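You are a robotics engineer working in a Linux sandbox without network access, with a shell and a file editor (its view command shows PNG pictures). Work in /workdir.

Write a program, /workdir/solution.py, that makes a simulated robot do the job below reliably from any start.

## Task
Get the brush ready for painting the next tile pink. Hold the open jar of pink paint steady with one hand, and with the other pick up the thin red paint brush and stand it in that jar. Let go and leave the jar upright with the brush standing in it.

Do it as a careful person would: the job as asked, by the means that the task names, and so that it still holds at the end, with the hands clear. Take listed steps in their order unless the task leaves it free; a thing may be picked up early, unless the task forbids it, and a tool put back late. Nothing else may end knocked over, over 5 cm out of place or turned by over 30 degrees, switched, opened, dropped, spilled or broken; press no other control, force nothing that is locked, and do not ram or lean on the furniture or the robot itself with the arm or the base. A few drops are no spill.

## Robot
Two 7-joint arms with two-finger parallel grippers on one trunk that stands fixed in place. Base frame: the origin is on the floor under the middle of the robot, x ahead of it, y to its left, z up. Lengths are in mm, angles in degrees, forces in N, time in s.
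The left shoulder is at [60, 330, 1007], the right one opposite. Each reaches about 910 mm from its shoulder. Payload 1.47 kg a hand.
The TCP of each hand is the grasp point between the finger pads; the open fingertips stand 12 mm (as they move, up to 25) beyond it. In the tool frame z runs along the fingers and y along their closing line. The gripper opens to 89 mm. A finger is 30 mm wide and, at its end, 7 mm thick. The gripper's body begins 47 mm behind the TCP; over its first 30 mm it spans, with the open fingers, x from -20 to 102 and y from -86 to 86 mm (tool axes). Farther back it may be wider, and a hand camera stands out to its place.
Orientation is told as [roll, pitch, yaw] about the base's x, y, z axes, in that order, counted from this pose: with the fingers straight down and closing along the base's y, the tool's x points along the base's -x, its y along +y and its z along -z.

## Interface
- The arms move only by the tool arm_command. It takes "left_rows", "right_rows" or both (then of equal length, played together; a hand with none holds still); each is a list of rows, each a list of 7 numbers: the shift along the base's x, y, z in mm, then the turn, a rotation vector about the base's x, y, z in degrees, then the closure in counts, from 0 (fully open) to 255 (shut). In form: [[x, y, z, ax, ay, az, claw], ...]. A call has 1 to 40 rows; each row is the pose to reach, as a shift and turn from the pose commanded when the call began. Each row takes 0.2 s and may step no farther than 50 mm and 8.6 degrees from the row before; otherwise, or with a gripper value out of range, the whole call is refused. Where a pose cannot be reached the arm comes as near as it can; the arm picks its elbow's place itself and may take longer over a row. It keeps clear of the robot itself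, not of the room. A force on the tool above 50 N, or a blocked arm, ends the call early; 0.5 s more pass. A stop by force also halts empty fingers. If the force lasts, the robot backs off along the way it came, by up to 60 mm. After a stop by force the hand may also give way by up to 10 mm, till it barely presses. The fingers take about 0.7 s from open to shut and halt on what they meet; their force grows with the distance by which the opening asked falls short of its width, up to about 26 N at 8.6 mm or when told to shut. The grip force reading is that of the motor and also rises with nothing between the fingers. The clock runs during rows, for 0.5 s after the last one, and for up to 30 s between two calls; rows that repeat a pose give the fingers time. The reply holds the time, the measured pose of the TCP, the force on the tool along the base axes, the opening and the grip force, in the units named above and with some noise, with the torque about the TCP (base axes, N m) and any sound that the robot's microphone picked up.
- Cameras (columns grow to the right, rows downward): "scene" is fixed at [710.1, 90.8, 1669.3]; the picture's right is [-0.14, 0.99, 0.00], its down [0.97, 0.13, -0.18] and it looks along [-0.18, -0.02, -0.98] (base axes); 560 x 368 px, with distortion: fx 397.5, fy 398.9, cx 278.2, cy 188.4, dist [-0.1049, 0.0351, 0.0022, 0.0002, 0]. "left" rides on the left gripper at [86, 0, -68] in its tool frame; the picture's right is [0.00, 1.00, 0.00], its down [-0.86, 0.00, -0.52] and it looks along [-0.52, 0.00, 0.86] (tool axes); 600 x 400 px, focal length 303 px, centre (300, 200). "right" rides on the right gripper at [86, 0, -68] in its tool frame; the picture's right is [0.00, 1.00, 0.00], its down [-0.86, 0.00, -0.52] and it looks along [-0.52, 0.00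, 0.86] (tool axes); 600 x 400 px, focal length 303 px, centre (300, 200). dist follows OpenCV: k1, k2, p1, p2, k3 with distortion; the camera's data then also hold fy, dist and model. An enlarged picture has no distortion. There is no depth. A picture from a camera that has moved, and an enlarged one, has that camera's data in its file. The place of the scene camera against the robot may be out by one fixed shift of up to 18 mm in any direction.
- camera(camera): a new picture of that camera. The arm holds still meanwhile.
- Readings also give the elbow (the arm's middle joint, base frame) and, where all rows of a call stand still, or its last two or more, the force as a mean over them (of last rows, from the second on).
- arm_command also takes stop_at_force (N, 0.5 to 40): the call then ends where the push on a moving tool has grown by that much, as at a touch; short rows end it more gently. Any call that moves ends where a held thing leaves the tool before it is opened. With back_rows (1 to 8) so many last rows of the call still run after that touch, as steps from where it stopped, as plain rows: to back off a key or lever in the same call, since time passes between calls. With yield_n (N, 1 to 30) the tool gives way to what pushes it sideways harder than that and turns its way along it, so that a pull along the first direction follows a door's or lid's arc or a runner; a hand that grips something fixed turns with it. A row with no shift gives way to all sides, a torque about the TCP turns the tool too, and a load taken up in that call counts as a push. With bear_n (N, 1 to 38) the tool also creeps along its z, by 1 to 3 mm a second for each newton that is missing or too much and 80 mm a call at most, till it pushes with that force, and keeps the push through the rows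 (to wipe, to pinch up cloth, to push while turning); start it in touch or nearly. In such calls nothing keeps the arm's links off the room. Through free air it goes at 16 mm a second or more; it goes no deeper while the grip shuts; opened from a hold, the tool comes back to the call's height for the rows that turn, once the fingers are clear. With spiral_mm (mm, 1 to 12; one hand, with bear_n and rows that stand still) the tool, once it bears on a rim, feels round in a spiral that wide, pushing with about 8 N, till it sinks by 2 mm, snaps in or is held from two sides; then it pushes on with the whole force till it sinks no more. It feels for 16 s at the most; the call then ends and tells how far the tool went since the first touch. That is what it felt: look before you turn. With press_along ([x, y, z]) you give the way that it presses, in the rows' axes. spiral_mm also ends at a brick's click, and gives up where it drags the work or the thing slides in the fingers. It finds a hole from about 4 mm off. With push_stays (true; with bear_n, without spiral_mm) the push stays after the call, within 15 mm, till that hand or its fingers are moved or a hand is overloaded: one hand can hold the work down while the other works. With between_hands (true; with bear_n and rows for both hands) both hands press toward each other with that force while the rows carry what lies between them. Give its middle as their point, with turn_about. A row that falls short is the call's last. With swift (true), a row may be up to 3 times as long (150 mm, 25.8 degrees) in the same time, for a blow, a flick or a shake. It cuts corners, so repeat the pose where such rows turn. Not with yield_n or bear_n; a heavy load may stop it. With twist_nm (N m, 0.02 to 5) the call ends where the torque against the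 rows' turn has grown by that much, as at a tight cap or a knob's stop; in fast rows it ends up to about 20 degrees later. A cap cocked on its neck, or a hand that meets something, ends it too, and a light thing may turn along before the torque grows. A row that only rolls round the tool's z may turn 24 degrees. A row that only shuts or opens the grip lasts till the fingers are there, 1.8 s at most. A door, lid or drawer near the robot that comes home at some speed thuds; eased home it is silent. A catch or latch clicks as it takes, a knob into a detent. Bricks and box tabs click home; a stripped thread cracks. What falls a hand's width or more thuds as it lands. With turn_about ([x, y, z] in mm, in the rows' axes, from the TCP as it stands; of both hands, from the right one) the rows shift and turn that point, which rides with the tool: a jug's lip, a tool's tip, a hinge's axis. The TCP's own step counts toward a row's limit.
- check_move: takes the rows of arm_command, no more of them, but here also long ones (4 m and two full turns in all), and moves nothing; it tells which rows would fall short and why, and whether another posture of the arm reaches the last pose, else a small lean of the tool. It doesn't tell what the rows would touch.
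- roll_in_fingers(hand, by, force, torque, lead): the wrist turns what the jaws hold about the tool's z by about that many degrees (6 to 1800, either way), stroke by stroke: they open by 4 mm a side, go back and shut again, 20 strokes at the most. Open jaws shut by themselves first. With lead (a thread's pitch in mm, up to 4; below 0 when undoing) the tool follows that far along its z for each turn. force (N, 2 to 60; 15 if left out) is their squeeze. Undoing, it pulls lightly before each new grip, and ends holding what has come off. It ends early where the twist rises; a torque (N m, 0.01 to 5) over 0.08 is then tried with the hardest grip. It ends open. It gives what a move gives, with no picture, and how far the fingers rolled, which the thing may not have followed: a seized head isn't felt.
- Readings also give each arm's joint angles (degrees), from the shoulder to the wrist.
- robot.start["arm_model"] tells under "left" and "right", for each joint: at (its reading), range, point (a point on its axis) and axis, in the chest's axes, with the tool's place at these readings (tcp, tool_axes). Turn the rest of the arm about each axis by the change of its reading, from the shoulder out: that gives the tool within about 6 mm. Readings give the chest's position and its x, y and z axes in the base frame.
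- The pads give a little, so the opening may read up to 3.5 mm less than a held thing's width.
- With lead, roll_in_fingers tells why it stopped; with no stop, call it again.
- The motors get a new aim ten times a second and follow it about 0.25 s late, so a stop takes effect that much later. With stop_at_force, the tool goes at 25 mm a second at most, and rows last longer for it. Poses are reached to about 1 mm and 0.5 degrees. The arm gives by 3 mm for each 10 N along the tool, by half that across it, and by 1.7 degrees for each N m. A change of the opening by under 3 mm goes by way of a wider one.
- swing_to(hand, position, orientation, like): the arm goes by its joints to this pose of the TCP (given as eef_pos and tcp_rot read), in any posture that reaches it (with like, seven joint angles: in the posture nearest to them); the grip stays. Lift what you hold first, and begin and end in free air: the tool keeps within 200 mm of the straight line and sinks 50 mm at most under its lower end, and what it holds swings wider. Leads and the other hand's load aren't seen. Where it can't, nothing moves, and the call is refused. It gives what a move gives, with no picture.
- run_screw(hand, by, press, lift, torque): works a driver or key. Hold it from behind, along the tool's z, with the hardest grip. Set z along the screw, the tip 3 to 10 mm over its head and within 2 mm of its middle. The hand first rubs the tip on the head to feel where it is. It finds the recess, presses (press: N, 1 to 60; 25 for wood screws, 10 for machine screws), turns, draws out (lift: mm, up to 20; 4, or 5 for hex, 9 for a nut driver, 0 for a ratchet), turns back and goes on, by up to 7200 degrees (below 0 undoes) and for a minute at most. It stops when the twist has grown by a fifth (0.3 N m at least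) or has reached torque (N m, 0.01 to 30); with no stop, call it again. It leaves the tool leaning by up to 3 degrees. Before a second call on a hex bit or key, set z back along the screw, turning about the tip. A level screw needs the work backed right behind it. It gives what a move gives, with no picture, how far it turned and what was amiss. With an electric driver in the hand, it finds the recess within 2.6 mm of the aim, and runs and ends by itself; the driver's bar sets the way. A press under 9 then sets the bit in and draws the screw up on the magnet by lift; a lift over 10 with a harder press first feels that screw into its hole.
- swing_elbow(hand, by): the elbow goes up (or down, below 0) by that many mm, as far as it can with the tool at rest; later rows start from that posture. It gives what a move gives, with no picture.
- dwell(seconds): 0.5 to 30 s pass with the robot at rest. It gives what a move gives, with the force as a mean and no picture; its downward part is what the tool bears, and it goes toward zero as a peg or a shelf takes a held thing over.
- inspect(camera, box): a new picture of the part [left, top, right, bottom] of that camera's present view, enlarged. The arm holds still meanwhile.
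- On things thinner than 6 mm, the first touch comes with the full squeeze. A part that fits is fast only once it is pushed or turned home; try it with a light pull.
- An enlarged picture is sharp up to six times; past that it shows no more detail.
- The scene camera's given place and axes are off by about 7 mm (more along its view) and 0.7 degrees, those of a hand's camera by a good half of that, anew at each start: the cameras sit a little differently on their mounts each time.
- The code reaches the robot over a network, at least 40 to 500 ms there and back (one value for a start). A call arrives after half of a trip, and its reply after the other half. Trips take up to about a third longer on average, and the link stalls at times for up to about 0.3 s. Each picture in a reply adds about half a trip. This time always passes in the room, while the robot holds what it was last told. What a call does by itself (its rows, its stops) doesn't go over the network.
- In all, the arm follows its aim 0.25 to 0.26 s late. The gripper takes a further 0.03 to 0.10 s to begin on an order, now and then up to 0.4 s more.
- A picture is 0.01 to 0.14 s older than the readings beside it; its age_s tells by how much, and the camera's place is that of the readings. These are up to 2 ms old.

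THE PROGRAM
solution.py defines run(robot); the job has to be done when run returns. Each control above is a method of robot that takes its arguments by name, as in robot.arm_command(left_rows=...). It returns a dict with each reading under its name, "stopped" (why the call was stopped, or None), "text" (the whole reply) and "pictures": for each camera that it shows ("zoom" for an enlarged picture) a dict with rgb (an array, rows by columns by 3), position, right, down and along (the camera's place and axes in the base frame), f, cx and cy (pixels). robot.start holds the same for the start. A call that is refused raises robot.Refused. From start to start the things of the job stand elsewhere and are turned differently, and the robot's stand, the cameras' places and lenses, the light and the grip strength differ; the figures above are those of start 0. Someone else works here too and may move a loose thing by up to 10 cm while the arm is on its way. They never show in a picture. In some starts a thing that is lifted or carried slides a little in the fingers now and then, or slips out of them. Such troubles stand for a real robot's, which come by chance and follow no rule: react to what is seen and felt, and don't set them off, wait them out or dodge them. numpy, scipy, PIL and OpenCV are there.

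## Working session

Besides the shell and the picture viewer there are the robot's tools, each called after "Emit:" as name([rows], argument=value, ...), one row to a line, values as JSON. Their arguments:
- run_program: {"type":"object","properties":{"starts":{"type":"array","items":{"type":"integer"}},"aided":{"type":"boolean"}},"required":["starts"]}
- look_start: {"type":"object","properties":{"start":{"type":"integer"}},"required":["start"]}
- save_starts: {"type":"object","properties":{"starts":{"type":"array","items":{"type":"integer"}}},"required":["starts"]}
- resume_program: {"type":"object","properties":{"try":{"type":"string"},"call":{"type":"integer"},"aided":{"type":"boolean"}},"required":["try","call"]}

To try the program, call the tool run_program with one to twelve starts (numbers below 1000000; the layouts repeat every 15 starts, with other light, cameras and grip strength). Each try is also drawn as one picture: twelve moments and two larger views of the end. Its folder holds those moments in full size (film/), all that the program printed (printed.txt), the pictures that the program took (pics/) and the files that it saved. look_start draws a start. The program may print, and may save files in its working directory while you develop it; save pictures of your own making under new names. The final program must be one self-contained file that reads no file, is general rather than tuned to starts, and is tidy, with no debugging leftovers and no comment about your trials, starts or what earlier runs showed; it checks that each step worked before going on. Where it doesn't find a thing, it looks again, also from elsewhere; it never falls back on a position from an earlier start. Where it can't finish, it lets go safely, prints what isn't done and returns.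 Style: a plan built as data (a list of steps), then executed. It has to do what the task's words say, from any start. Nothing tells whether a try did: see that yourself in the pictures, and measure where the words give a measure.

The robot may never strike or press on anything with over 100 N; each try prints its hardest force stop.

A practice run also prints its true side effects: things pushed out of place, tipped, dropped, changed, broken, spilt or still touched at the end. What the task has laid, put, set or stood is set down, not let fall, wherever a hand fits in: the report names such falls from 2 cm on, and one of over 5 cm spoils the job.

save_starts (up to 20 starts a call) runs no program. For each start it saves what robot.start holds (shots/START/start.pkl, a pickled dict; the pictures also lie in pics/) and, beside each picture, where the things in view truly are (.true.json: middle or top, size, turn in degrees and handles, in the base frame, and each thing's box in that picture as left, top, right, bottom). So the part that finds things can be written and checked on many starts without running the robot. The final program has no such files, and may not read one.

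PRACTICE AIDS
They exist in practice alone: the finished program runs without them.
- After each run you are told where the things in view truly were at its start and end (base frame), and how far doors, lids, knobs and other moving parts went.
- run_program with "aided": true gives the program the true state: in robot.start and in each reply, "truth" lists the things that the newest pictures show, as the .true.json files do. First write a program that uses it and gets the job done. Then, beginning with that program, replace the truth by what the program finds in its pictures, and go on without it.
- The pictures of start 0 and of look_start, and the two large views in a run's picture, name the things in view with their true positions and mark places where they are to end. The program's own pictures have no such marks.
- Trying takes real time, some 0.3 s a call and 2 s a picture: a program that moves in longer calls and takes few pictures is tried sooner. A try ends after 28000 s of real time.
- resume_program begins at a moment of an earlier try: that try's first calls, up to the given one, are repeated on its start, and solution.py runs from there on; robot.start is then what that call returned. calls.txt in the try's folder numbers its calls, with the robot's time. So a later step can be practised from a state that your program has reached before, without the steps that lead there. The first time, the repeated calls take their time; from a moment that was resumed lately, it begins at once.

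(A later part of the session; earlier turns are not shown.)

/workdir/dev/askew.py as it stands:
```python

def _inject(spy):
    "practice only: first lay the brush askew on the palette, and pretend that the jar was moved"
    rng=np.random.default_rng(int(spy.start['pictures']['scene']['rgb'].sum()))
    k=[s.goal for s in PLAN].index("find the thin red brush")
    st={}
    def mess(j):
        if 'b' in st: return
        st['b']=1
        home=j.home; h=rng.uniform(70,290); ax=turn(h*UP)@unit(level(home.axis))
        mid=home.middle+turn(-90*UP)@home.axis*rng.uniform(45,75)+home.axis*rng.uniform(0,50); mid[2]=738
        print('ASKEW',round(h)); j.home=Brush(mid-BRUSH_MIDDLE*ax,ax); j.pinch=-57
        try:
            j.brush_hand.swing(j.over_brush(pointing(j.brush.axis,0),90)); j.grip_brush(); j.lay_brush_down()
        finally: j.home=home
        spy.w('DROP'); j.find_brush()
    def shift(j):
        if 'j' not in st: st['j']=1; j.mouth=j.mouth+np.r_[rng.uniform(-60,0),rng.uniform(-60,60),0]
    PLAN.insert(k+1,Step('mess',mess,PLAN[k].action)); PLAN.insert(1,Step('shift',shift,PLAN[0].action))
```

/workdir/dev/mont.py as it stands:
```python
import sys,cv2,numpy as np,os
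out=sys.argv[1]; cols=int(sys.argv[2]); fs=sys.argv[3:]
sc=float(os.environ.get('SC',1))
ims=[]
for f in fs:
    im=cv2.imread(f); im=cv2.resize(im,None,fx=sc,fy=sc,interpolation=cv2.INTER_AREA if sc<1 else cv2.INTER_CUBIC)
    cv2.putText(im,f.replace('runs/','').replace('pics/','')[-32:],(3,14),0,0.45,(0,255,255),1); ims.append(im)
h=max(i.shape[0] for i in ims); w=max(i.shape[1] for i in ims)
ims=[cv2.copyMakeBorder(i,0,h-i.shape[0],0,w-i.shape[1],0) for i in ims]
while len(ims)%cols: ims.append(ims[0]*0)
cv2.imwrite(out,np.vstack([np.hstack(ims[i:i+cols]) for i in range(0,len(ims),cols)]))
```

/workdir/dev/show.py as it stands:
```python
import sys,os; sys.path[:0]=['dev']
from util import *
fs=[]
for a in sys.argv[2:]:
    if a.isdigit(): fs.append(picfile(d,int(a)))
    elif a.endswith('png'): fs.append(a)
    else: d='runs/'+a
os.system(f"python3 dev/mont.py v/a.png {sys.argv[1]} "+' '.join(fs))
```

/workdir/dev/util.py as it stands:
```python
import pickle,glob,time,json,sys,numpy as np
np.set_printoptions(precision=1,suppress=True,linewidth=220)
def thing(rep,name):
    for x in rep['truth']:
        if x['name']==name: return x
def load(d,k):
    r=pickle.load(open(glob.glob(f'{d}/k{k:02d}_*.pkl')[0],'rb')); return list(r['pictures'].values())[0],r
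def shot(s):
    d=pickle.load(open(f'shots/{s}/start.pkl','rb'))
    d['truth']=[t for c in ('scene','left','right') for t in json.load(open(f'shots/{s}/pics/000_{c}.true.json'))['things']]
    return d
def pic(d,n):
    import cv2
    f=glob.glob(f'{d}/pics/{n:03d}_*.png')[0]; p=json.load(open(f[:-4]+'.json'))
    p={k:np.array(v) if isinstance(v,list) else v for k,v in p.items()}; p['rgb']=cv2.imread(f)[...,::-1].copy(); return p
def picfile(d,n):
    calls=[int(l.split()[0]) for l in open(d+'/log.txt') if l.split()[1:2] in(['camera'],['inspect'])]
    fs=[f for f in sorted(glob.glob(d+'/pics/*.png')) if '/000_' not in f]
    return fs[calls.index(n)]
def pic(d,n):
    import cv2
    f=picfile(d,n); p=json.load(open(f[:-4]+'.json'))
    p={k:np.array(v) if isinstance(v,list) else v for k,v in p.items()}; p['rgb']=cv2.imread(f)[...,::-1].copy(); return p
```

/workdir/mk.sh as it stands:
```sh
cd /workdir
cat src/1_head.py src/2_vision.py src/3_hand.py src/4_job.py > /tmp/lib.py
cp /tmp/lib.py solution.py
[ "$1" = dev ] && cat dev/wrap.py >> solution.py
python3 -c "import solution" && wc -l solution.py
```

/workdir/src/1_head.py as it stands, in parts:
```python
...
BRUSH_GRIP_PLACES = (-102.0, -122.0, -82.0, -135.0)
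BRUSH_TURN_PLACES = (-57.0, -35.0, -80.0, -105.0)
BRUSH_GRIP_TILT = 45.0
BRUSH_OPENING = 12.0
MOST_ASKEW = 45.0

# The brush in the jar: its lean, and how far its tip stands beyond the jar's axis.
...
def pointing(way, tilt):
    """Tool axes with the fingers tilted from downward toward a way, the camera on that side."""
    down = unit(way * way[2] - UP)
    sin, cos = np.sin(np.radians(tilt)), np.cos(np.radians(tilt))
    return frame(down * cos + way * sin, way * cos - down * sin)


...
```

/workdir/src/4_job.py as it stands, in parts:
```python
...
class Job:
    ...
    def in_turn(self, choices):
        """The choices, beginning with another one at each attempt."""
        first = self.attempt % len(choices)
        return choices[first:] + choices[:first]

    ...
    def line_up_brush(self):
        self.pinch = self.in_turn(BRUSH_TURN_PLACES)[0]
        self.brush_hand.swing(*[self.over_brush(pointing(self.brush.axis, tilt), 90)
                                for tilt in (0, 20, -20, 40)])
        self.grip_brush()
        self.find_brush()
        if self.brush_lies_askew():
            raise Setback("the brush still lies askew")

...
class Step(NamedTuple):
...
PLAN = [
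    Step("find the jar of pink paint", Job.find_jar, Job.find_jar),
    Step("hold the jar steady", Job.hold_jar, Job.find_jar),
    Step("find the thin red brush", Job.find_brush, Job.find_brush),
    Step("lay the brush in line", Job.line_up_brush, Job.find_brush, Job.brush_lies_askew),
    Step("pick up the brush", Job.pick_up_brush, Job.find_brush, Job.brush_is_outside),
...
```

Emit:
run_program(starts=[40,41,42,43,44,45], aided=true)

```text
start 40: the program ran to its end; ended at 197 s after 108 calls; force stops 0; side effects: none; picture: runs/008_start40/film.png
truly, at the start (base frame, mm): paint jar middle [775.0, 119.0, 754.0], turned -45.0 degrees; fine paint brush middle [581.0, -90.0, 723.0], turned -43.0 degrees; spray head middle [665.0, -364.0, 788.0], turned -115.0 degrees; sanding disc middle [575.0, -200.0, 720.0], turned -135.0 degrees; flat paint brush middle [646.0, -238.0, 737.0], turned -70.0 degrees; folding palette middle [627.0, -137.0, 728.0], turned -135.0 degrees; spray bottle middle [665.0, -364.0, 780.0], turned -115.0 degrees; palette lid middle [700.0, -210.0, 725.0], turned to 180.0 degrees (shut 0.0, open 180.0); marker middle [687.0, -308.0, 729.0], turned -48.0 degrees
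truly, at the end (base frame, mm): paint jar middle [775.0, 119.0, 754.0], turned -45.0 degrees; fine paint brush middle [758.0, 95.0, 813.0], turned 128.0 degrees; bear dish middle [759.0, 8.0, 736.0], turned -139.0 degrees; paint pot cap middle [838.0, 53.0, 763.0], turned 19.0 degrees; paint pot cap middle [862.0, 80.0, 763.0], turned 10.0 degrees; paint pot middle [838.0, 53.0, 746.0], turned 19.0 degrees; folding palette middle [627.0, -137.0, 728.0], turned -135.0 degrees; paint pot middle [862.0, 80.0, 746.0], turned 10.0 degrees; piglet tile middle [794.0, -98.0, 730.0], turned -143.0 degrees; paint pot cap middle [886.0, 58.0, 763.0], turned 1.0 degrees; panda tile middle [839.0, -2.0, 730.0], turned -137.0 degrees; cutting mat middle [782.0, -123.0, 721.0], turned -135.0 degrees; sanding disc middle [575.0, -200.0, 720.0], turned -135.0 degrees; round paint brush middle [753.0, -188.0, 736.0], turned 97.0 degrees; palette lid middle [701.0, -210.0, 725.0], turned to 180.0 degrees (shut 0.0, open 180.0); paint pot cap middle [911.0, 36.0, 763.0], turned -8.0 degrees
truly, parts that move: palette lid turns from 0 (shut) to 180 (open) degrees: 180 at the start, 180 to 180 on the way, 180 at the end
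Could not hold the jar steady: the jar is not seen upright where it stood
ASKEW 143
Could not mess: the fingers did not close on the brush
Done: the brush stands in the upright jar and both hands are clear.

start 41: the program ran to its end; ended at 184 s after 109 calls; force stops 0; side effects: none; picture: runs/008_start41/film.png
truly, at the start (base frame, mm): paint jar middle [789.0, 50.0, 756.0], turned -85.0 degrees; fine paint brush middle [545.0, -196.0, 723.0], turned -43.0 degrees; sanding disc middle [540.0, -306.0, 720.0], turned -135.0 degrees; folding palette middle [592.0, -243.0, 728.0], turned -135.0 degrees; spray bottle button middle [629.0, -470.0, 861.0], slid to -0.0 (shut 0.0, open 4.0); flat paint brush middle [610.0, -344.0, 737.0], turned -70.0 degrees; spray head middle [629.0, -470.0, 788.0], turned -115.0 degrees; palette lid middle [665.0, -316.0, 725.0], turned to 180.0 degrees (shut 0.0, open 180.0); spray bottle middle [629.0, -470.0, 780.0], turned -115.0 degrees
truly, at the end (base frame, mm): paint jar middle [789.0, 49.0, 756.0], turned -86.0 degrees; fine paint brush middle [769.0, 28.0, 814.0], turned -104.0 degrees; bear dish middle [724.0, -98.0, 736.0], turned -140.0 degrees; paint pot cap middle [803.0, -53.0, 763.0], turned 19.0 degrees; paint pot cap middle [826.0, -26.0, 763.0], turned 10.0 degrees; paint pot middle [826.0, -26.0, 746.0], turned 10.0 degrees; paint pot middle [803.0, -53.0, 746.0], turned 19.0 degrees; bubble wrap middle [897.0, 109.0, 724.0], its own corners [[921.0, 159.0, 739.0], [857.0, 83.0, 735.0], [876.0, 60.0, 738.0], [939.0, 135.0, 735.0]], 90% lying open; paint pot cap middle [851.0, -48.0, 763.0], turned 1.0 degrees; panda tile middle [804.0, -108.0, 730.0], turned -137.0 degrees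; piglet tile middle [759.0, -204.0, 730.0], turned -143.0 degrees; folding palette middle [592.0, -243.0, 728.0], turned -135.0 degrees; paint pot cap middle [876.0, -70.0, 763.0], turned -8.0 degrees; cutting mat middle [747.0, -229.0, 721.0], turned -135.0 degrees; paint pot middle [876.0, -70.0, 746.0], turned -8.0 degrees; cow tile middle [854.0, -150.0, 730.0], turned -147.0 degrees
truly, parts that move: spray bottle button slides from 0 (shut) to 4 (open) mm: -0 at the start, -0 to -0 on the way, -0 at the end; palette lid turns from 0 (shut) to 180 (open) degrees: 180 at the start, 180 to 180 on the way, 180 at the end
Could not hold the jar steady: the jar is not seen upright where it stood
ASKEW 194
Could not mess: the fingers did not close on the brush
Done: the brush stands in the upright jar and both hands are clear.

start 42: the program ran to its end; ended at 185 s after 108 calls; force stops 0; side effects: none; picture: runs/008_start42/film.png
truly, at the start (base frame, mm): paint jar middle [731.0, 9.0, 757.0], turned 43.0 degrees; fine paint brush middle [510.0, -161.0, 723.0], turned -43.0 degrees; spray bottle button middle [594.0, -435.0, 861.0], slid to -0.0 (shut 0.0, open 4.0); spray head middle [594.0, -435.0, 788.0], turned -115.0 degrees; spray bottle middle [594.0, -435.0, 780.0], turned -115.0 degrees; flat paint brush middle [575.0, -308.0, 737.0], turned -70.0 degrees; marker middle [616.0, -379.0, 729.0], turned -48.0 degrees; sanding disc middle [504.0, -271.0, 720.0], turned -135.0 degrees; palette lid middle [630.0, -281.0, 725.0], turned to 180.0 degrees (shut 0.0, open 180.0); marker cap middle [671.0, -331.0, 730.0], turned -48.0 degrees; paint tube middle [654.0, -398.0, 729.0], turned -98.0 degrees; folding palette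 middle [556.0, -208.0, 728.0], turned -135.0 degrees; small tube cap middle [602.0, -464.0, 728.0], turned 117.0 degrees; paint tube middle [627.0, -451.0, 727.0], turned 117.0 degrees; small tube cap middle [685.0, -402.0, 731.0], turned -98.0 degrees; round paint brush middle [682.0, -259.0, 736.0], turned 97.0 degrees
truly, at the end (base frame, mm): paint jar middle [732.0, 10.0, 757.0], turned 43.0 degrees; fine paint brush middle [712.0, -12.0, 816.0], turned 128.0 degrees; paint pot cap middle [768.0, -17.0, 763.0], turned 19.0 degrees; paint pot cap middle [791.0, 9.0, 763.0], turned 10.0 degrees; bear dish middle [688.0, -63.0, 736.0], turned -139.0 degrees; paint pot middle [768.0, -17.0, 746.0], turned 19.0 degrees; paint pot middle [791.0, 9.0, 746.0], turned 10.0 degrees; paint pot cap middle [816.0, -13.0, 763.0], turned 1.0 degrees; folding palette middle [556.0, -208.0, 728.0], turned -135.0 degrees; paint pot middle [816.0, -13.0, 746.0], turned 1.0 degrees; panda tile middle [768.0, -73.0, 730.0], turned -137.0 degrees; piglet tile middle [723.0, -169.0, 730.0], turned -143.0 degrees; paint pot cap middle [840.0, -34.0, 763.0], turned -8.0 degrees; cutting mat middle [711.0, -194.0, 721.0], turned -135.0 degrees; paint pot middle [840.0, -35.0, 746.0], turned -8.0 degrees; round paint brush middle [682.0, -259.0, 736.0], turned 97.0 degrees
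truly, parts that move: spray bottle button slides from 0 (shut) to 4 (open) mm: -0 at the start, -0 to -0 on the way, -0 at the end; palette lid turns from 0 (shut) to 180 (open) degrees: 180 at the start, 180 to 180 on the way, 180 at the end
Could not hold the jar steady: the jar is not seen upright where it stood
ASKEW 113
Could not mess: the fingers did not close on the brush
Done: the brush stands in the upright jar and both hands are clear.

start 43: the program ran to its end; ended at 208 s after 109 calls; force stops 0; side effects: none; picture: runs/008_start43/film.png
truly, at the start (base frame, mm): paint jar middle [750.0, 88.0, 756.0], turned 84.0 degrees; fine paint brush middle [545.0, -126.0, 723.0], turned -43.0 degrees; sanding disc middle [540.0, -235.0, 720.0], turned -135.0 degrees; folding palette middle [592.0, -172.0, 728.0], turned -135.0 degrees; spray bottle button middle [629.0, -399.0, 861.0], slid to -0.0 (shut 0.0, open 4.0); flat paint brush middle [610.0, -273.0, 737.0], turned -70.0 degrees; spray head middle [629.0, -399.0, 788.0], turned -115.0 degrees
truly, at the end (base frame, mm): paint jar middle [751.0, 89.0, 756.0], turned 83.0 degrees; fine paint brush middle [734.0, 67.0, 815.0], turned 126.0 degrees; bear dish middle [724.0, -27.0, 736.0], turned -139.0 degrees; paint pot cap middle [803.0, 18.0, 763.0], turned 19.0 degrees; paint pot cap middle [826.0, 44.0, 763.0], turned 10.0 degrees; paint pot middle [803.0, 18.0, 746.0], turned 19.0 degrees; paint pot middle [826.0, 44.0, 746.0], turned 10.0 degrees; folding palette middle [592.0, -172.0, 728.0], turned -135.0 degrees; paint pot cap middle [851.0, 23.0, 763.0], turned 1.0 degrees; piglet tile middle [759.0, -133.0, 730.0], turned -143.0 degrees; panda tile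 middle [804.0, -38.0, 730.0], turned -137.0 degrees; cutting mat middle [747.0, -159.0, 721.0], turned -135.0 degrees; bubble wrap middle [897.0, 180.0, 724.0], its own corners [[921.0, 230.0, 739.0], [857.0, 154.0, 735.0], [876.0, 131.0, 738.0], [939.0, 206.0, 735.0]], 90% lying open; paint pot cap middle [876.0, 1.0, 763.0], turned -8.0 degrees; round paint brush middle [717.0, -223.0, 736.0], turned 97.0 degrees; sanding disc middle [540.0, -235.0, 720.0], turned -135.0 degrees
truly, parts that move: spray bottle button slides from 0 (shut) to 4 (open) mm: -0 at the start, -0 to -0 on the way, -0 at the end; palette lid turns from 0 (shut) to 180 (open) degrees: 180 at the start, 180 to 180 on the way, 180 at the end
Could not hold the jar steady: the jar is not seen upright where it stood
ASKEW 226
Could not mess: the fingers did not close on the brush
Done: the brush stands in the upright jar and both hands are clear.

start 44: the program ran to its end; ended at 169 s after 108 calls; force stops 0; side effects: none; picture: runs/008_start44/film.png
truly, at the start (base frame, mm): paint jar middle [764.0, 172.0, 756.0], turned -103.0 degrees; fine paint brush middle [545.0, -55.0, 723.0], turned -43.0 degrees; spray bottle button middle [629.0, -329.0, 861.0], slid to -0.0 (shut 0.0, open 4.0); sanding disc middle [540.0, -165.0, 720.0], turned -135.0 degrees; spray head middle [629.0, -329.0, 788.0], turned -115.0 degrees; folding palette middle [592.0, -101.0, 728.0], turned -135.0 degrees; flat paint brush middle [610.0, -202.0, 737.0], turned -70.0 degrees
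truly, at the end (base frame, mm): paint jar middle [764.0, 173.0, 756.0], turned -103.0 degrees; fine paint brush middle [750.0, 149.0, 815.0], turned -106.0 degrees; bear dish middle [724.0, 43.0, 736.0], turned -140.0 degrees; paint pot cap middle [803.0, 89.0, 763.0], turned 19.0 degrees; paint pot cap middle [826.0, 115.0, 763.0], turned 10.0 degrees; paint pot middle [803.0, 89.0, 746.0], turned 19.0 degrees; paint pot middle [826.0, 115.0, 746.0], turned 10.0 degrees; folding palette middle [592.0, -101.0, 728.0], turned -135.0 degrees; piglet tile middle [759.0, -63.0, 730.0], turned -143.0 degrees; panda tile middle [804.0, 33.0, 730.0], turned -137.0 degrees; paint pot cap middle [851.0, 93.0, 763.0], turned 1.0 degrees; paint pot middle [851.0, 93.0, 746.0], turned 1.0 degrees; cutting mat middle [747.0, -88.0, 721.0], turned -135.0 degrees; bubble wrap middle [897.0, 251.0, 724.0], its own corners [[921.0, 300.0, 739.0], [857.0, 224.0, 735.0], [876.0, 201.0, 738.0], [939.0, 277.0, 735.0]], 90% lying open; paint pot cap middle [876.0, 72.0, 763.0], turned -8.0 degrees; round paint brush middle [717.0, -153.0, 736.0], turned 97.0 degrees
truly, parts that move: spray bottle button slides from 0 (shut) to 4 (open) mm: -0 at the start, -0 to -0 on the way, -0 at the end; palette lid turns from 0 (shut) to 180 (open) degrees: 180 at the start, 180 to 180 on the way, 180 at the end
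Could not hold the jar steady: the jar is not seen upright where it stood
ASKEW 281
Could not mess: the fingers did not close on the brush
Done: the brush stands in the upright jar and both hands are clear.

start 45: the program ran to its end; ended at 169 s after 108 calls; force stops 0; side effects: none; picture: runs/008_start45/film.png
truly, at the start (base frame, mm): paint jar middle [783.0, 194.0, 754.0], turned 128.0 degrees; fine paint brush middle [545.0, -55.0, 723.0], turned -43.0 degrees; sanding disc middle [540.0, -165.0, 720.0], turned -135.0 degrees; folding palette middle [592.0, -101.0, 728.0], turned -135.0 degrees; flat paint brush middle [610.0, -202.0, 737.0], turned -70.0 degrees
truly, at the end (base frame, mm): paint jar middle [782.0, 193.0, 754.0], turned 125.0 degrees; fine paint brush middle [767.0, 168.0, 813.0], turned -112.0 degrees; bear dish middle [724.0, 43.0, 736.0], turned -139.0 degrees; paint pot cap middle [803.0, 89.0, 763.0], turned 19.0 degrees; paint pot cap middle [826.0, 115.0, 763.0], turned 10.0 degrees; paint pot middle [826.0, 115.0, 746.0], turned 10.0 degrees; paint pot middle [803.0, 89.0, 746.0], turned 19.0 degrees; panda tile middle [804.0, 33.0, 730.0], turned -137.0 degrees; paint pot cap middle [851.0, 93.0, 763.0], turned 1.0 degrees; piglet tile middle [759.0, -63.0, 730.0], turned -143.0 degrees; folding palette middle [592.0, -101.0, 728.0], turned -135.0 degrees; bubble wrap middle [897.0, 251.0, 724.0], its own corners [[921.0, 300.0, 739.0], [857.0, 224.0, 735.0], [876.0, 201.0, 738.0], [939.0, 277.0, 735.0]], 90% lying open; cutting mat middle [746.0, -88.0, 721.0], turned -135.0 degrees; paint pot cap middle [876.0, 72.0, 763.0], turned -8.0 degrees; paint pot middle [876.0, 72.0, 746.0], turned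 -8.0 degrees; cow tile middle [854.0, -8.0, 730.0], turned -147.0 degrees
truly, parts that move: palette lid turns from 0 (shut) to 180 (open) degrees: 180 at the start, 180 to 180 on the way, 180 at the end
Could not hold the jar steady: the jar is not seen upright where it stood
ASKEW 78
Could not mess: the fingers did not close on the brush
Done: the brush stands in the upright jar and both hands are clear.
```

```bash
cd /workdir && for s in 40 41 42 45; do grep -B4 '!! grip_brush' runs/008_start$s/log.txt | sed "s/('p', [^)]*)//; s/mouth \[[^]]*\]//; s/JERR \[[^]]*\]//" | cut -c1-200; done; SC=0.7 python3 dev/show.py 2 008_start40 $(grep -A1 '>> confirm_brush' runs/008_start40/log.txt | grep camera | head -2 | cut -d' ' -f1)
```

```text
51 arm_command right_rows=4x[ -0.3  -0.3  -7.8   0.    0.    0.  221. ] stop_at_force=3.0 | t 89.3 [578.3, -92.6, 763.9] F [0.0, 0.2, -0.2] gap 11.9 q [ 24  35   1 104   0  41 -22] 
53 arm_command right_rows=18x[  0.   0. -22.   0.   0.   0. 221.] stop_at_force=3.0 | t 94.4 [579.4, -91.7, 750.6] F [0.8, 0.4, -0.3] gap 11.9 q [ 24  36   1 104   0  40 -22] stopped in row 12 (right 
55 arm_command right_rows=3x[  0.   0.   0.   0.   0.   0. 255.] | t 98.5 [578.8, -91.5, 750.5] F [0.1, 0.2, 0.0] gap 0.0 q [ 24  36   1 104   0  40 -22] 
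56 arm_command right_rows=3x[  0.   0.   0.   0.   0.   0. 221.] | t 100.2 [578.8, -91.5, 750.5] F [-0.3, 0.6, -0.1] gap 12.1 q [ 24  36   1 104   0  40 -22] 
!! grip_brush Setback('the fingers did not close on the brush')
52 arm_command right_rows=4x[  0.1  -0.2  -8.    0.    0.    0.  221. ] stop_at_force=3.0 | t 83.8 [544.2, -196.7, 763.7] F [-0.1, -0.1, 0.1] gap 11.5 q [ 14  25   1 121  -1  34 -31] 
54 arm_command right_rows=18x[  0.   0. -22.   0.   0.   0. 221.] stop_at_force=3.0 | t 88.6 [543.6, -196.5, 750.2] F [1.0, 0.2, -0.8] gap 11.5 q [ 14  26   1 121  -1  32 -31] stopped in row 11 (right
56 arm_command right_rows=3x[  0.   0.   0.   0.   0.   0. 255.] | t 92.7 [543.5, -196.5, 750.2] F [-0.2, 1.1, 0.0] gap 0.0 q [ 14  26   1 121  -1  32 -31] 
57 arm_command right_rows=3x[  0.   0.   0.   0.   0.   0. 221.] | t 94.3 [543.6, -196.4, 750.3] F [0.2, 0.2, -0.4] gap 12.1 q [ 14  26   1 121  -1  32 -31] 
!! grip_brush Setback('the fingers did not close on the brush')
51 arm_command right_rows=4x[  0.1   0.1  -7.9   0.    0.    0.  221. ] stop_at_force=3.0 | t 84.2 [508.9, -160.2, 764.6] F [-0.2, -0.2, 0.7] gap 12.1 q [ 20  22   1 126   0  32 -26] 
53 arm_command right_rows=18x[  0.   0. -22.   0.   0.   0. 221.] stop_at_force=3.0 | t 89.5 [508.8, -160.7, 750.6] F [-0.3, -0.5, 0.7] gap 12.1 q [ 20  24   1 126   0  30 -26] stopped in row 12 (righ
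55 arm_command right_rows=3x[  0.   0.   0.   0.   0.   0. 255.] | t 93.3 [508.9, -160.7, 750.6] F [0.3, 0.8, 0.9] gap 0.1 q [ 20  24   1 126   0  30 -26] 
56 arm_command right_rows=3x[  0.   0.   0.   0.   0.   0. 221.] | t 94.9 [508.9, -160.7, 750.7] F [0.0, -0.4, -0.2] gap 12.0 q [ 20  24   1 126   0  30 -26] 
!! grip_brush Setback('the fingers did not close on the brush')
51 arm_command right_rows=4x[ -0.   -0.2  -7.9   0.    0.    0.  221. ] stop_at_force=3.0 | t 75.8 [544.1, -57.0, 765.0] F [0.0, 0.2, 0.0] gap 11.2 q [ 27  32   2 108  -2  39 -16] 
53 arm_command right_rows=18x[  0.   0. -22.   0.   0.   0. 221.] stop_at_force=3.0 | t 80.5 [543.0, -56.3, 750.5] F [0.9, 0.5, 0.6] gap 11.2 q [ 27  34   2 108  -2  38 -16] stopped in row 12 (right h
55 arm_command right_rows=3x[  0.   0.   0.   0.   0.   0. 255.] | t 84.1 [542.9, -56.3, 750.5] F [-0.6, -1.0, 0.5] gap 0.0 q [ 27  34   2 108  -2  38 -16] 
56 arm_command right_rows=3x[  0.   0.   0.   0.   0.   0. 221.] | t 85.6 [542.9, -56.3, 750.5] F [0.2, -0.4, 0.2] gap 12.2 q [ 27  34   2 108  -2  38 -16] 
!! grip_brush Setback('the fingers did not close on the brush')
```

View /workdir/v/a.png

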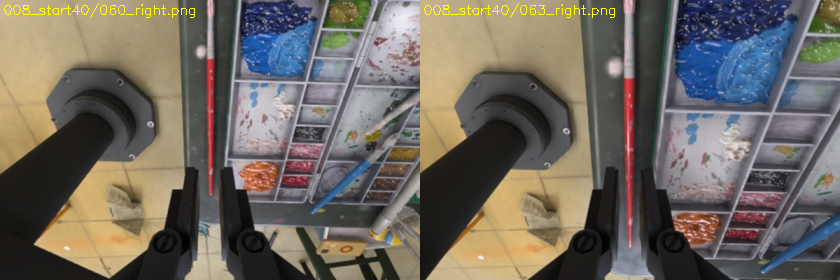

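```bash
cd /workdir && python3 - <<'E'
s=open('src/4_job.py').read()
s=s.replace("for tilt in (0, 20, -20, 40)])","for tilt in self.in_turn(BRUSH_TURN_TILTS)])")
open('src/4_job.py','w').write(s)
s=open('src/1_head.py').read()
s=s.replace("BRUSH_TURN_PLACES = (-57.0, -35.0, -80.0, -105.0)\nBRUSH_GRIP_TILT = 45.0\n","BRUSH_GRIP_TILT = 45.0\nBRUSH_TURN_PLACES = (-57.0, -35.0, -80.0, -105.0)\nBRUSH_TURN_TILTS = (25.0, 0.0, -20.0, 40.0)\n")
open('src/1_head.py','w').write(s)
s=open('dev/askew.py').read()
s=s.replace("pointing(j.brush.axis,0)","pointing(j.brush.axis,25)").replace("; PLAN.insert(1,Step('shift',shift,PLAN[0].action))","")
open('dev/askew.py','w').write(s)
E
sh mk.sh dev; cat dev/askew.py >> solution.py
```

```text
1019 solution.py
```

Emit:
run_program(starts=[40,41,42,43], aided=true)

```text
start 40: the program ran to its end; ended at 263 s after 132 calls; force stops 0; side effects: none; picture: runs/009_start40/film.png
truly, at the start (base frame, mm): paint jar middle [775.0, 119.0, 754.0], turned -45.0 degrees; fine paint brush middle [581.0, -90.0, 723.0], turned -43.0 degrees; spray head middle [665.0, -364.0, 788.0], turned -115.0 degrees; sanding disc middle [575.0, -200.0, 720.0], turned -135.0 degrees; flat paint brush middle [646.0, -238.0, 737.0], turned -70.0 degrees; folding palette middle [627.0, -137.0, 728.0], turned -135.0 degrees; spray bottle middle [665.0, -364.0, 780.0], turned -115.0 degrees; palette lid middle [700.0, -210.0, 725.0], turned to 180.0 degrees (shut 0.0, open 180.0); marker middle [687.0, -308.0, 729.0], turned -48.0 degrees
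truly, at the end (base frame, mm): paint jar middle [774.0, 118.0, 754.0], turned -45.0 degrees; fine paint brush middle [758.0, 93.0, 813.0], turned 132.0 degrees; bear dish middle [759.0, 8.0, 736.0], turned -139.0 degrees; paint pot cap middle [838.0, 53.0, 763.0], turned 19.0 degrees; paint pot cap middle [862.0, 80.0, 763.0], turned 10.0 degrees; folding palette middle [629.0, -139.0, 728.0], turned -135.0 degrees; paint pot middle [838.0, 53.0, 746.0], turned 19.0 degrees; paint pot middle [862.0, 80.0, 746.0], turned 10.0 degrees; piglet tile middle [794.0, -98.0, 730.0], turned -143.0 degrees; paint pot cap middle [886.0, 58.0, 763.0], turned 1.0 degrees; panda tile middle [839.0, -2.0, 730.0], turned -137.0 degrees; cutting mat middle [782.0, -123.0, 721.0], turned -135.0 degrees; bubble wrap middle [933.0, 215.0, 724.0], its own corners [[956.0, 265.0, 739.0], [893.0, 189.0, 735.0], [911.0, 166.0, 738.0], [974.0, 241.0, 735.0]], 90% lying open; sanding disc middle [575.0, -200.0, 720.0], turned -135.0 degrees; round paint brush middle [755.0, -190.0, 736.0], turned 97.0 degrees; palette lid middle [703.0, -212.0, 725.0], turned to 180.0 degrees (shut 0.0, open 180.0)
truly, parts that move: palette lid turns from 0 (shut) to 180 (open) degrees: 180 at the start, 180 to 180 on the way, 180 at the end
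ASKEW 93
Done: the brush stands in the upright jar and both hands are clear.

start 41: the program ran to its end; ended at 260 s after 134 calls; force stops 0; side effects: none; picture: runs/009_start41/film.png
truly, at the start (base frame, mm): paint jar middle [789.0, 50.0, 756.0], turned -85.0 degrees; fine paint brush middle [545.0, -196.0, 723.0], turned -43.0 degrees; sanding disc middle [540.0, -306.0, 720.0], turned -135.0 degrees; folding palette middle [592.0, -243.0, 728.0], turned -135.0 degrees; spray bottle button middle [629.0, -470.0, 861.0], slid to -0.0 (shut 0.0, open 4.0); flat paint brush middle [610.0, -344.0, 737.0], turned -70.0 degrees; spray head middle [629.0, -470.0, 788.0], turned -115.0 degrees; palette lid middle [665.0, -316.0, 725.0], turned to 180.0 degrees (shut 0.0, open 180.0); spray bottle middle [629.0, -470.0, 780.0], turned -115.0 degrees
truly, at the end (base frame, mm): paint jar middle [788.0, 49.0, 756.0], turned -86.0 degrees; fine paint brush middle [770.0, 26.0, 815.0], turned 127.0 degrees; bear dish middle [724.0, -98.0, 736.0], turned -140.0 degrees; paint pot cap middle [803.0, -53.0, 763.0], turned 19.0 degrees; paint pot cap middle [826.0, -26.0, 763.0], turned 10.0 degrees; paint pot middle [826.0, -26.0, 746.0], turned 10.0 degrees; paint pot middle [803.0, -53.0, 746.0], turned 19.0 degrees; bubble wrap middle [897.0, 109.0, 724.0], its own corners [[921.0, 159.0, 739.0], [857.0, 83.0, 735.0], [876.0, 60.0, 738.0], [939.0, 135.0, 735.0]], 90% lying open; panda tile middle [804.0, -108.0, 730.0], turned -137.0 degrees; paint pot cap middle [851.0, -48.0, 763.0], turned 1.0 degrees; piglet tile middle [759.0, -204.0, 730.0], turned -143.0 degrees; folding palette middle [594.0, -241.0, 728.0], turned -136.0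 degrees; paint pot cap middle [876.0, -70.0, 763.0], turned -8.0 degrees; cutting mat middle [747.0, -229.0, 721.0], turned -135.0 degrees; paint pot middle [876.0, -70.0, 746.0], turned -8.0 degrees; cow tile middle [854.0, -150.0, 730.0], turned -147.0 degrees
truly, parts that move: spray bottle button slides from 0 (shut) to 4 (open) mm: -0 at the start, -0 to -0 on the way, -0 at the end; palette lid turns from 0 (shut) to 180 (open) degrees: 180 at the start, 180 to 180 on the way, 180 at the end
ASKEW 130
Done: the brush stands in the upright jar and both hands are clear.

start 42: the program ran to its end; ended at 255 s after 133 calls; force stops 0; side effects: none; picture: runs/009_start42/film.png
truly, at the start (base frame, mm): paint jar middle [731.0, 9.0, 757.0], turned 43.0 degrees; fine paint brush middle [510.0, -161.0, 723.0], turned -43.0 degrees; spray bottle button middle [594.0, -435.0, 861.0], slid to -0.0 (shut 0.0, open 4.0); spray head middle [594.0, -435.0, 788.0], turned -115.0 degrees; spray bottle middle [594.0, -435.0, 780.0], turned -115.0 degrees; flat paint brush middle [575.0, -308.0, 737.0], turned -70.0 degrees; marker middle [616.0, -379.0, 729.0], turned -48.0 degrees; sanding disc middle [504.0, -271.0, 720.0], turned -135.0 degrees; palette lid middle [630.0, -281.0, 725.0], turned to 180.0 degrees (shut 0.0, open 180.0); marker cap middle [671.0, -331.0, 730.0], turned -48.0 degrees; paint tube middle [654.0, -398.0, 729.0], turned -98.0 degrees; folding palette middle [556.0, -208.0, 728.0], turned -135.0 degrees; small tube cap middle [602.0, -464.0, 728.0], turned 117.0 degrees; paint tube middle [627.0, -451.0, 727.0], turned 117.0 degrees; small tube cap middle [685.0, -402.0, 731.0], turned -98.0 degrees; round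 paint brush middle [682.0, -259.0, 736.0], turned 97.0 degrees
truly, at the end (base frame, mm): paint jar middle [731.0, 9.0, 757.0], turned 44.0 degrees; fine paint brush middle [711.0, -13.0, 816.0], turned 129.0 degrees; paint pot cap middle [768.0, -17.0, 763.0], turned 19.0 degrees; paint pot cap middle [791.0, 9.0, 763.0], turned 10.0 degrees; paint pot middle [768.0, -17.0, 746.0], turned 19.0 degrees; paint pot middle [791.0, 9.0, 746.0], turned 10.0 degrees; bear dish middle [688.0, -63.0, 736.0], turned -139.0 degrees; paint pot cap middle [816.0, -13.0, 763.0], turned 1.0 degrees; folding palette middle [558.0, -210.0, 728.0], turned -135.0 degrees; paint pot middle [816.0, -13.0, 746.0], turned 1.0 degrees; panda tile middle [768.0, -73.0, 730.0], turned -137.0 degrees; piglet tile middle [723.0, -169.0, 730.0], turned -143.0 degrees; paint pot cap middle [840.0, -34.0, 763.0], turned -8.0 degrees; bubble wrap middle [862.0, 145.0, 724.0], its own corners [[885.0, 194.0, 739.0], [822.0, 118.0, 735.0], [840.0, 95.0, 738.0], [903.0, 171.0, 735.0]], 90% lying open; cutting mat middle [711.0, -194.0, 721.0], turned -135.0 degrees; paint pot middle [840.0, -35.0, 746.0], turned -8.0 degrees
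truly, parts that move: spray bottle button slides from 0 (shut) to 4 (open) mm: -0 at the start, -0 to -0 on the way, -0 at the end; palette lid turns from 0 (shut) to 180 (open) degrees: 180 at the start, 180 to 180 on the way, 180 at the end
ASKEW 231
Done: the brush stands in the upright jar and both hands are clear.

start 43: the program ran to its end; ended at 280 s after 133 calls; force stops 0; side effects: none; picture: runs/009_start43/film.png
truly, at the start (base frame, mm): paint jar middle [750.0, 88.0, 756.0], turned 84.0 degrees; fine paint brush middle [545.0, -126.0, 723.0], turned -43.0 degrees; sanding disc middle [540.0, -235.0, 720.0], turned -135.0 degrees; folding palette middle [592.0, -172.0, 728.0], turned -135.0 degrees; spray bottle button middle [629.0, -399.0, 861.0], slid to -0.0 (shut 0.0, open 4.0); flat paint brush middle [610.0, -273.0, 737.0], turned -70.0 degrees; spray head middle [629.0, -399.0, 788.0], turned -115.0 degrees
truly, at the end (base frame, mm): paint jar middle [750.0, 88.0, 756.0], turned 84.0 degrees; fine paint brush middle [732.0, 66.0, 815.0], turned 108.0 degrees; bear dish middle [724.0, -27.0, 736.0], turned -139.0 degrees; paint pot cap middle [803.0, 18.0, 763.0], turned 19.0 degrees; paint pot cap middle [826.0, 44.0, 763.0], turned 10.0 degrees; paint pot middle [803.0, 18.0, 746.0], turned 19.0 degrees; paint pot middle [826.0, 44.0, 746.0], turned 10.0 degrees; folding palette middle [594.0, -174.0, 728.0], turned -135.0 degrees; paint pot cap middle [851.0, 23.0, 763.0], turned 1.0 degrees; piglet tile middle [759.0, -134.0, 730.0], turned -143.0 degrees; panda tile middle [804.0, -38.0, 730.0], turned -137.0 degrees; bubble wrap middle [897.0, 180.0, 724.0], its own corners [[921.0, 230.0,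 739.0], [857.0, 154.0, 735.0], [876.0, 131.0, 738.0], [939.0, 206.0, 735.0]], 90% lying open; cutting mat middle [747.0, -159.0, 721.0], turned -135.0 degrees; paint pot cap middle [876.0, 1.0, 763.0], turned -8.0 degrees; round paint brush middle [720.0, -225.0, 736.0], turned 97.0 degrees; sanding disc middle [540.0, -235.0, 720.0], turned -135.0 degrees
truly, parts that move: spray bottle button slides from 0 (shut) to 4 (open) mm: -0 at the start, -0 to -0 on the way, -0 at the end; palette lid turns from 0 (shut) to 180 (open) degrees: 180 at the start, 180 to 180 on the way, 180 at the end
ASKEW 240
Done: the brush stands in the upright jar and both hands are clear.
```

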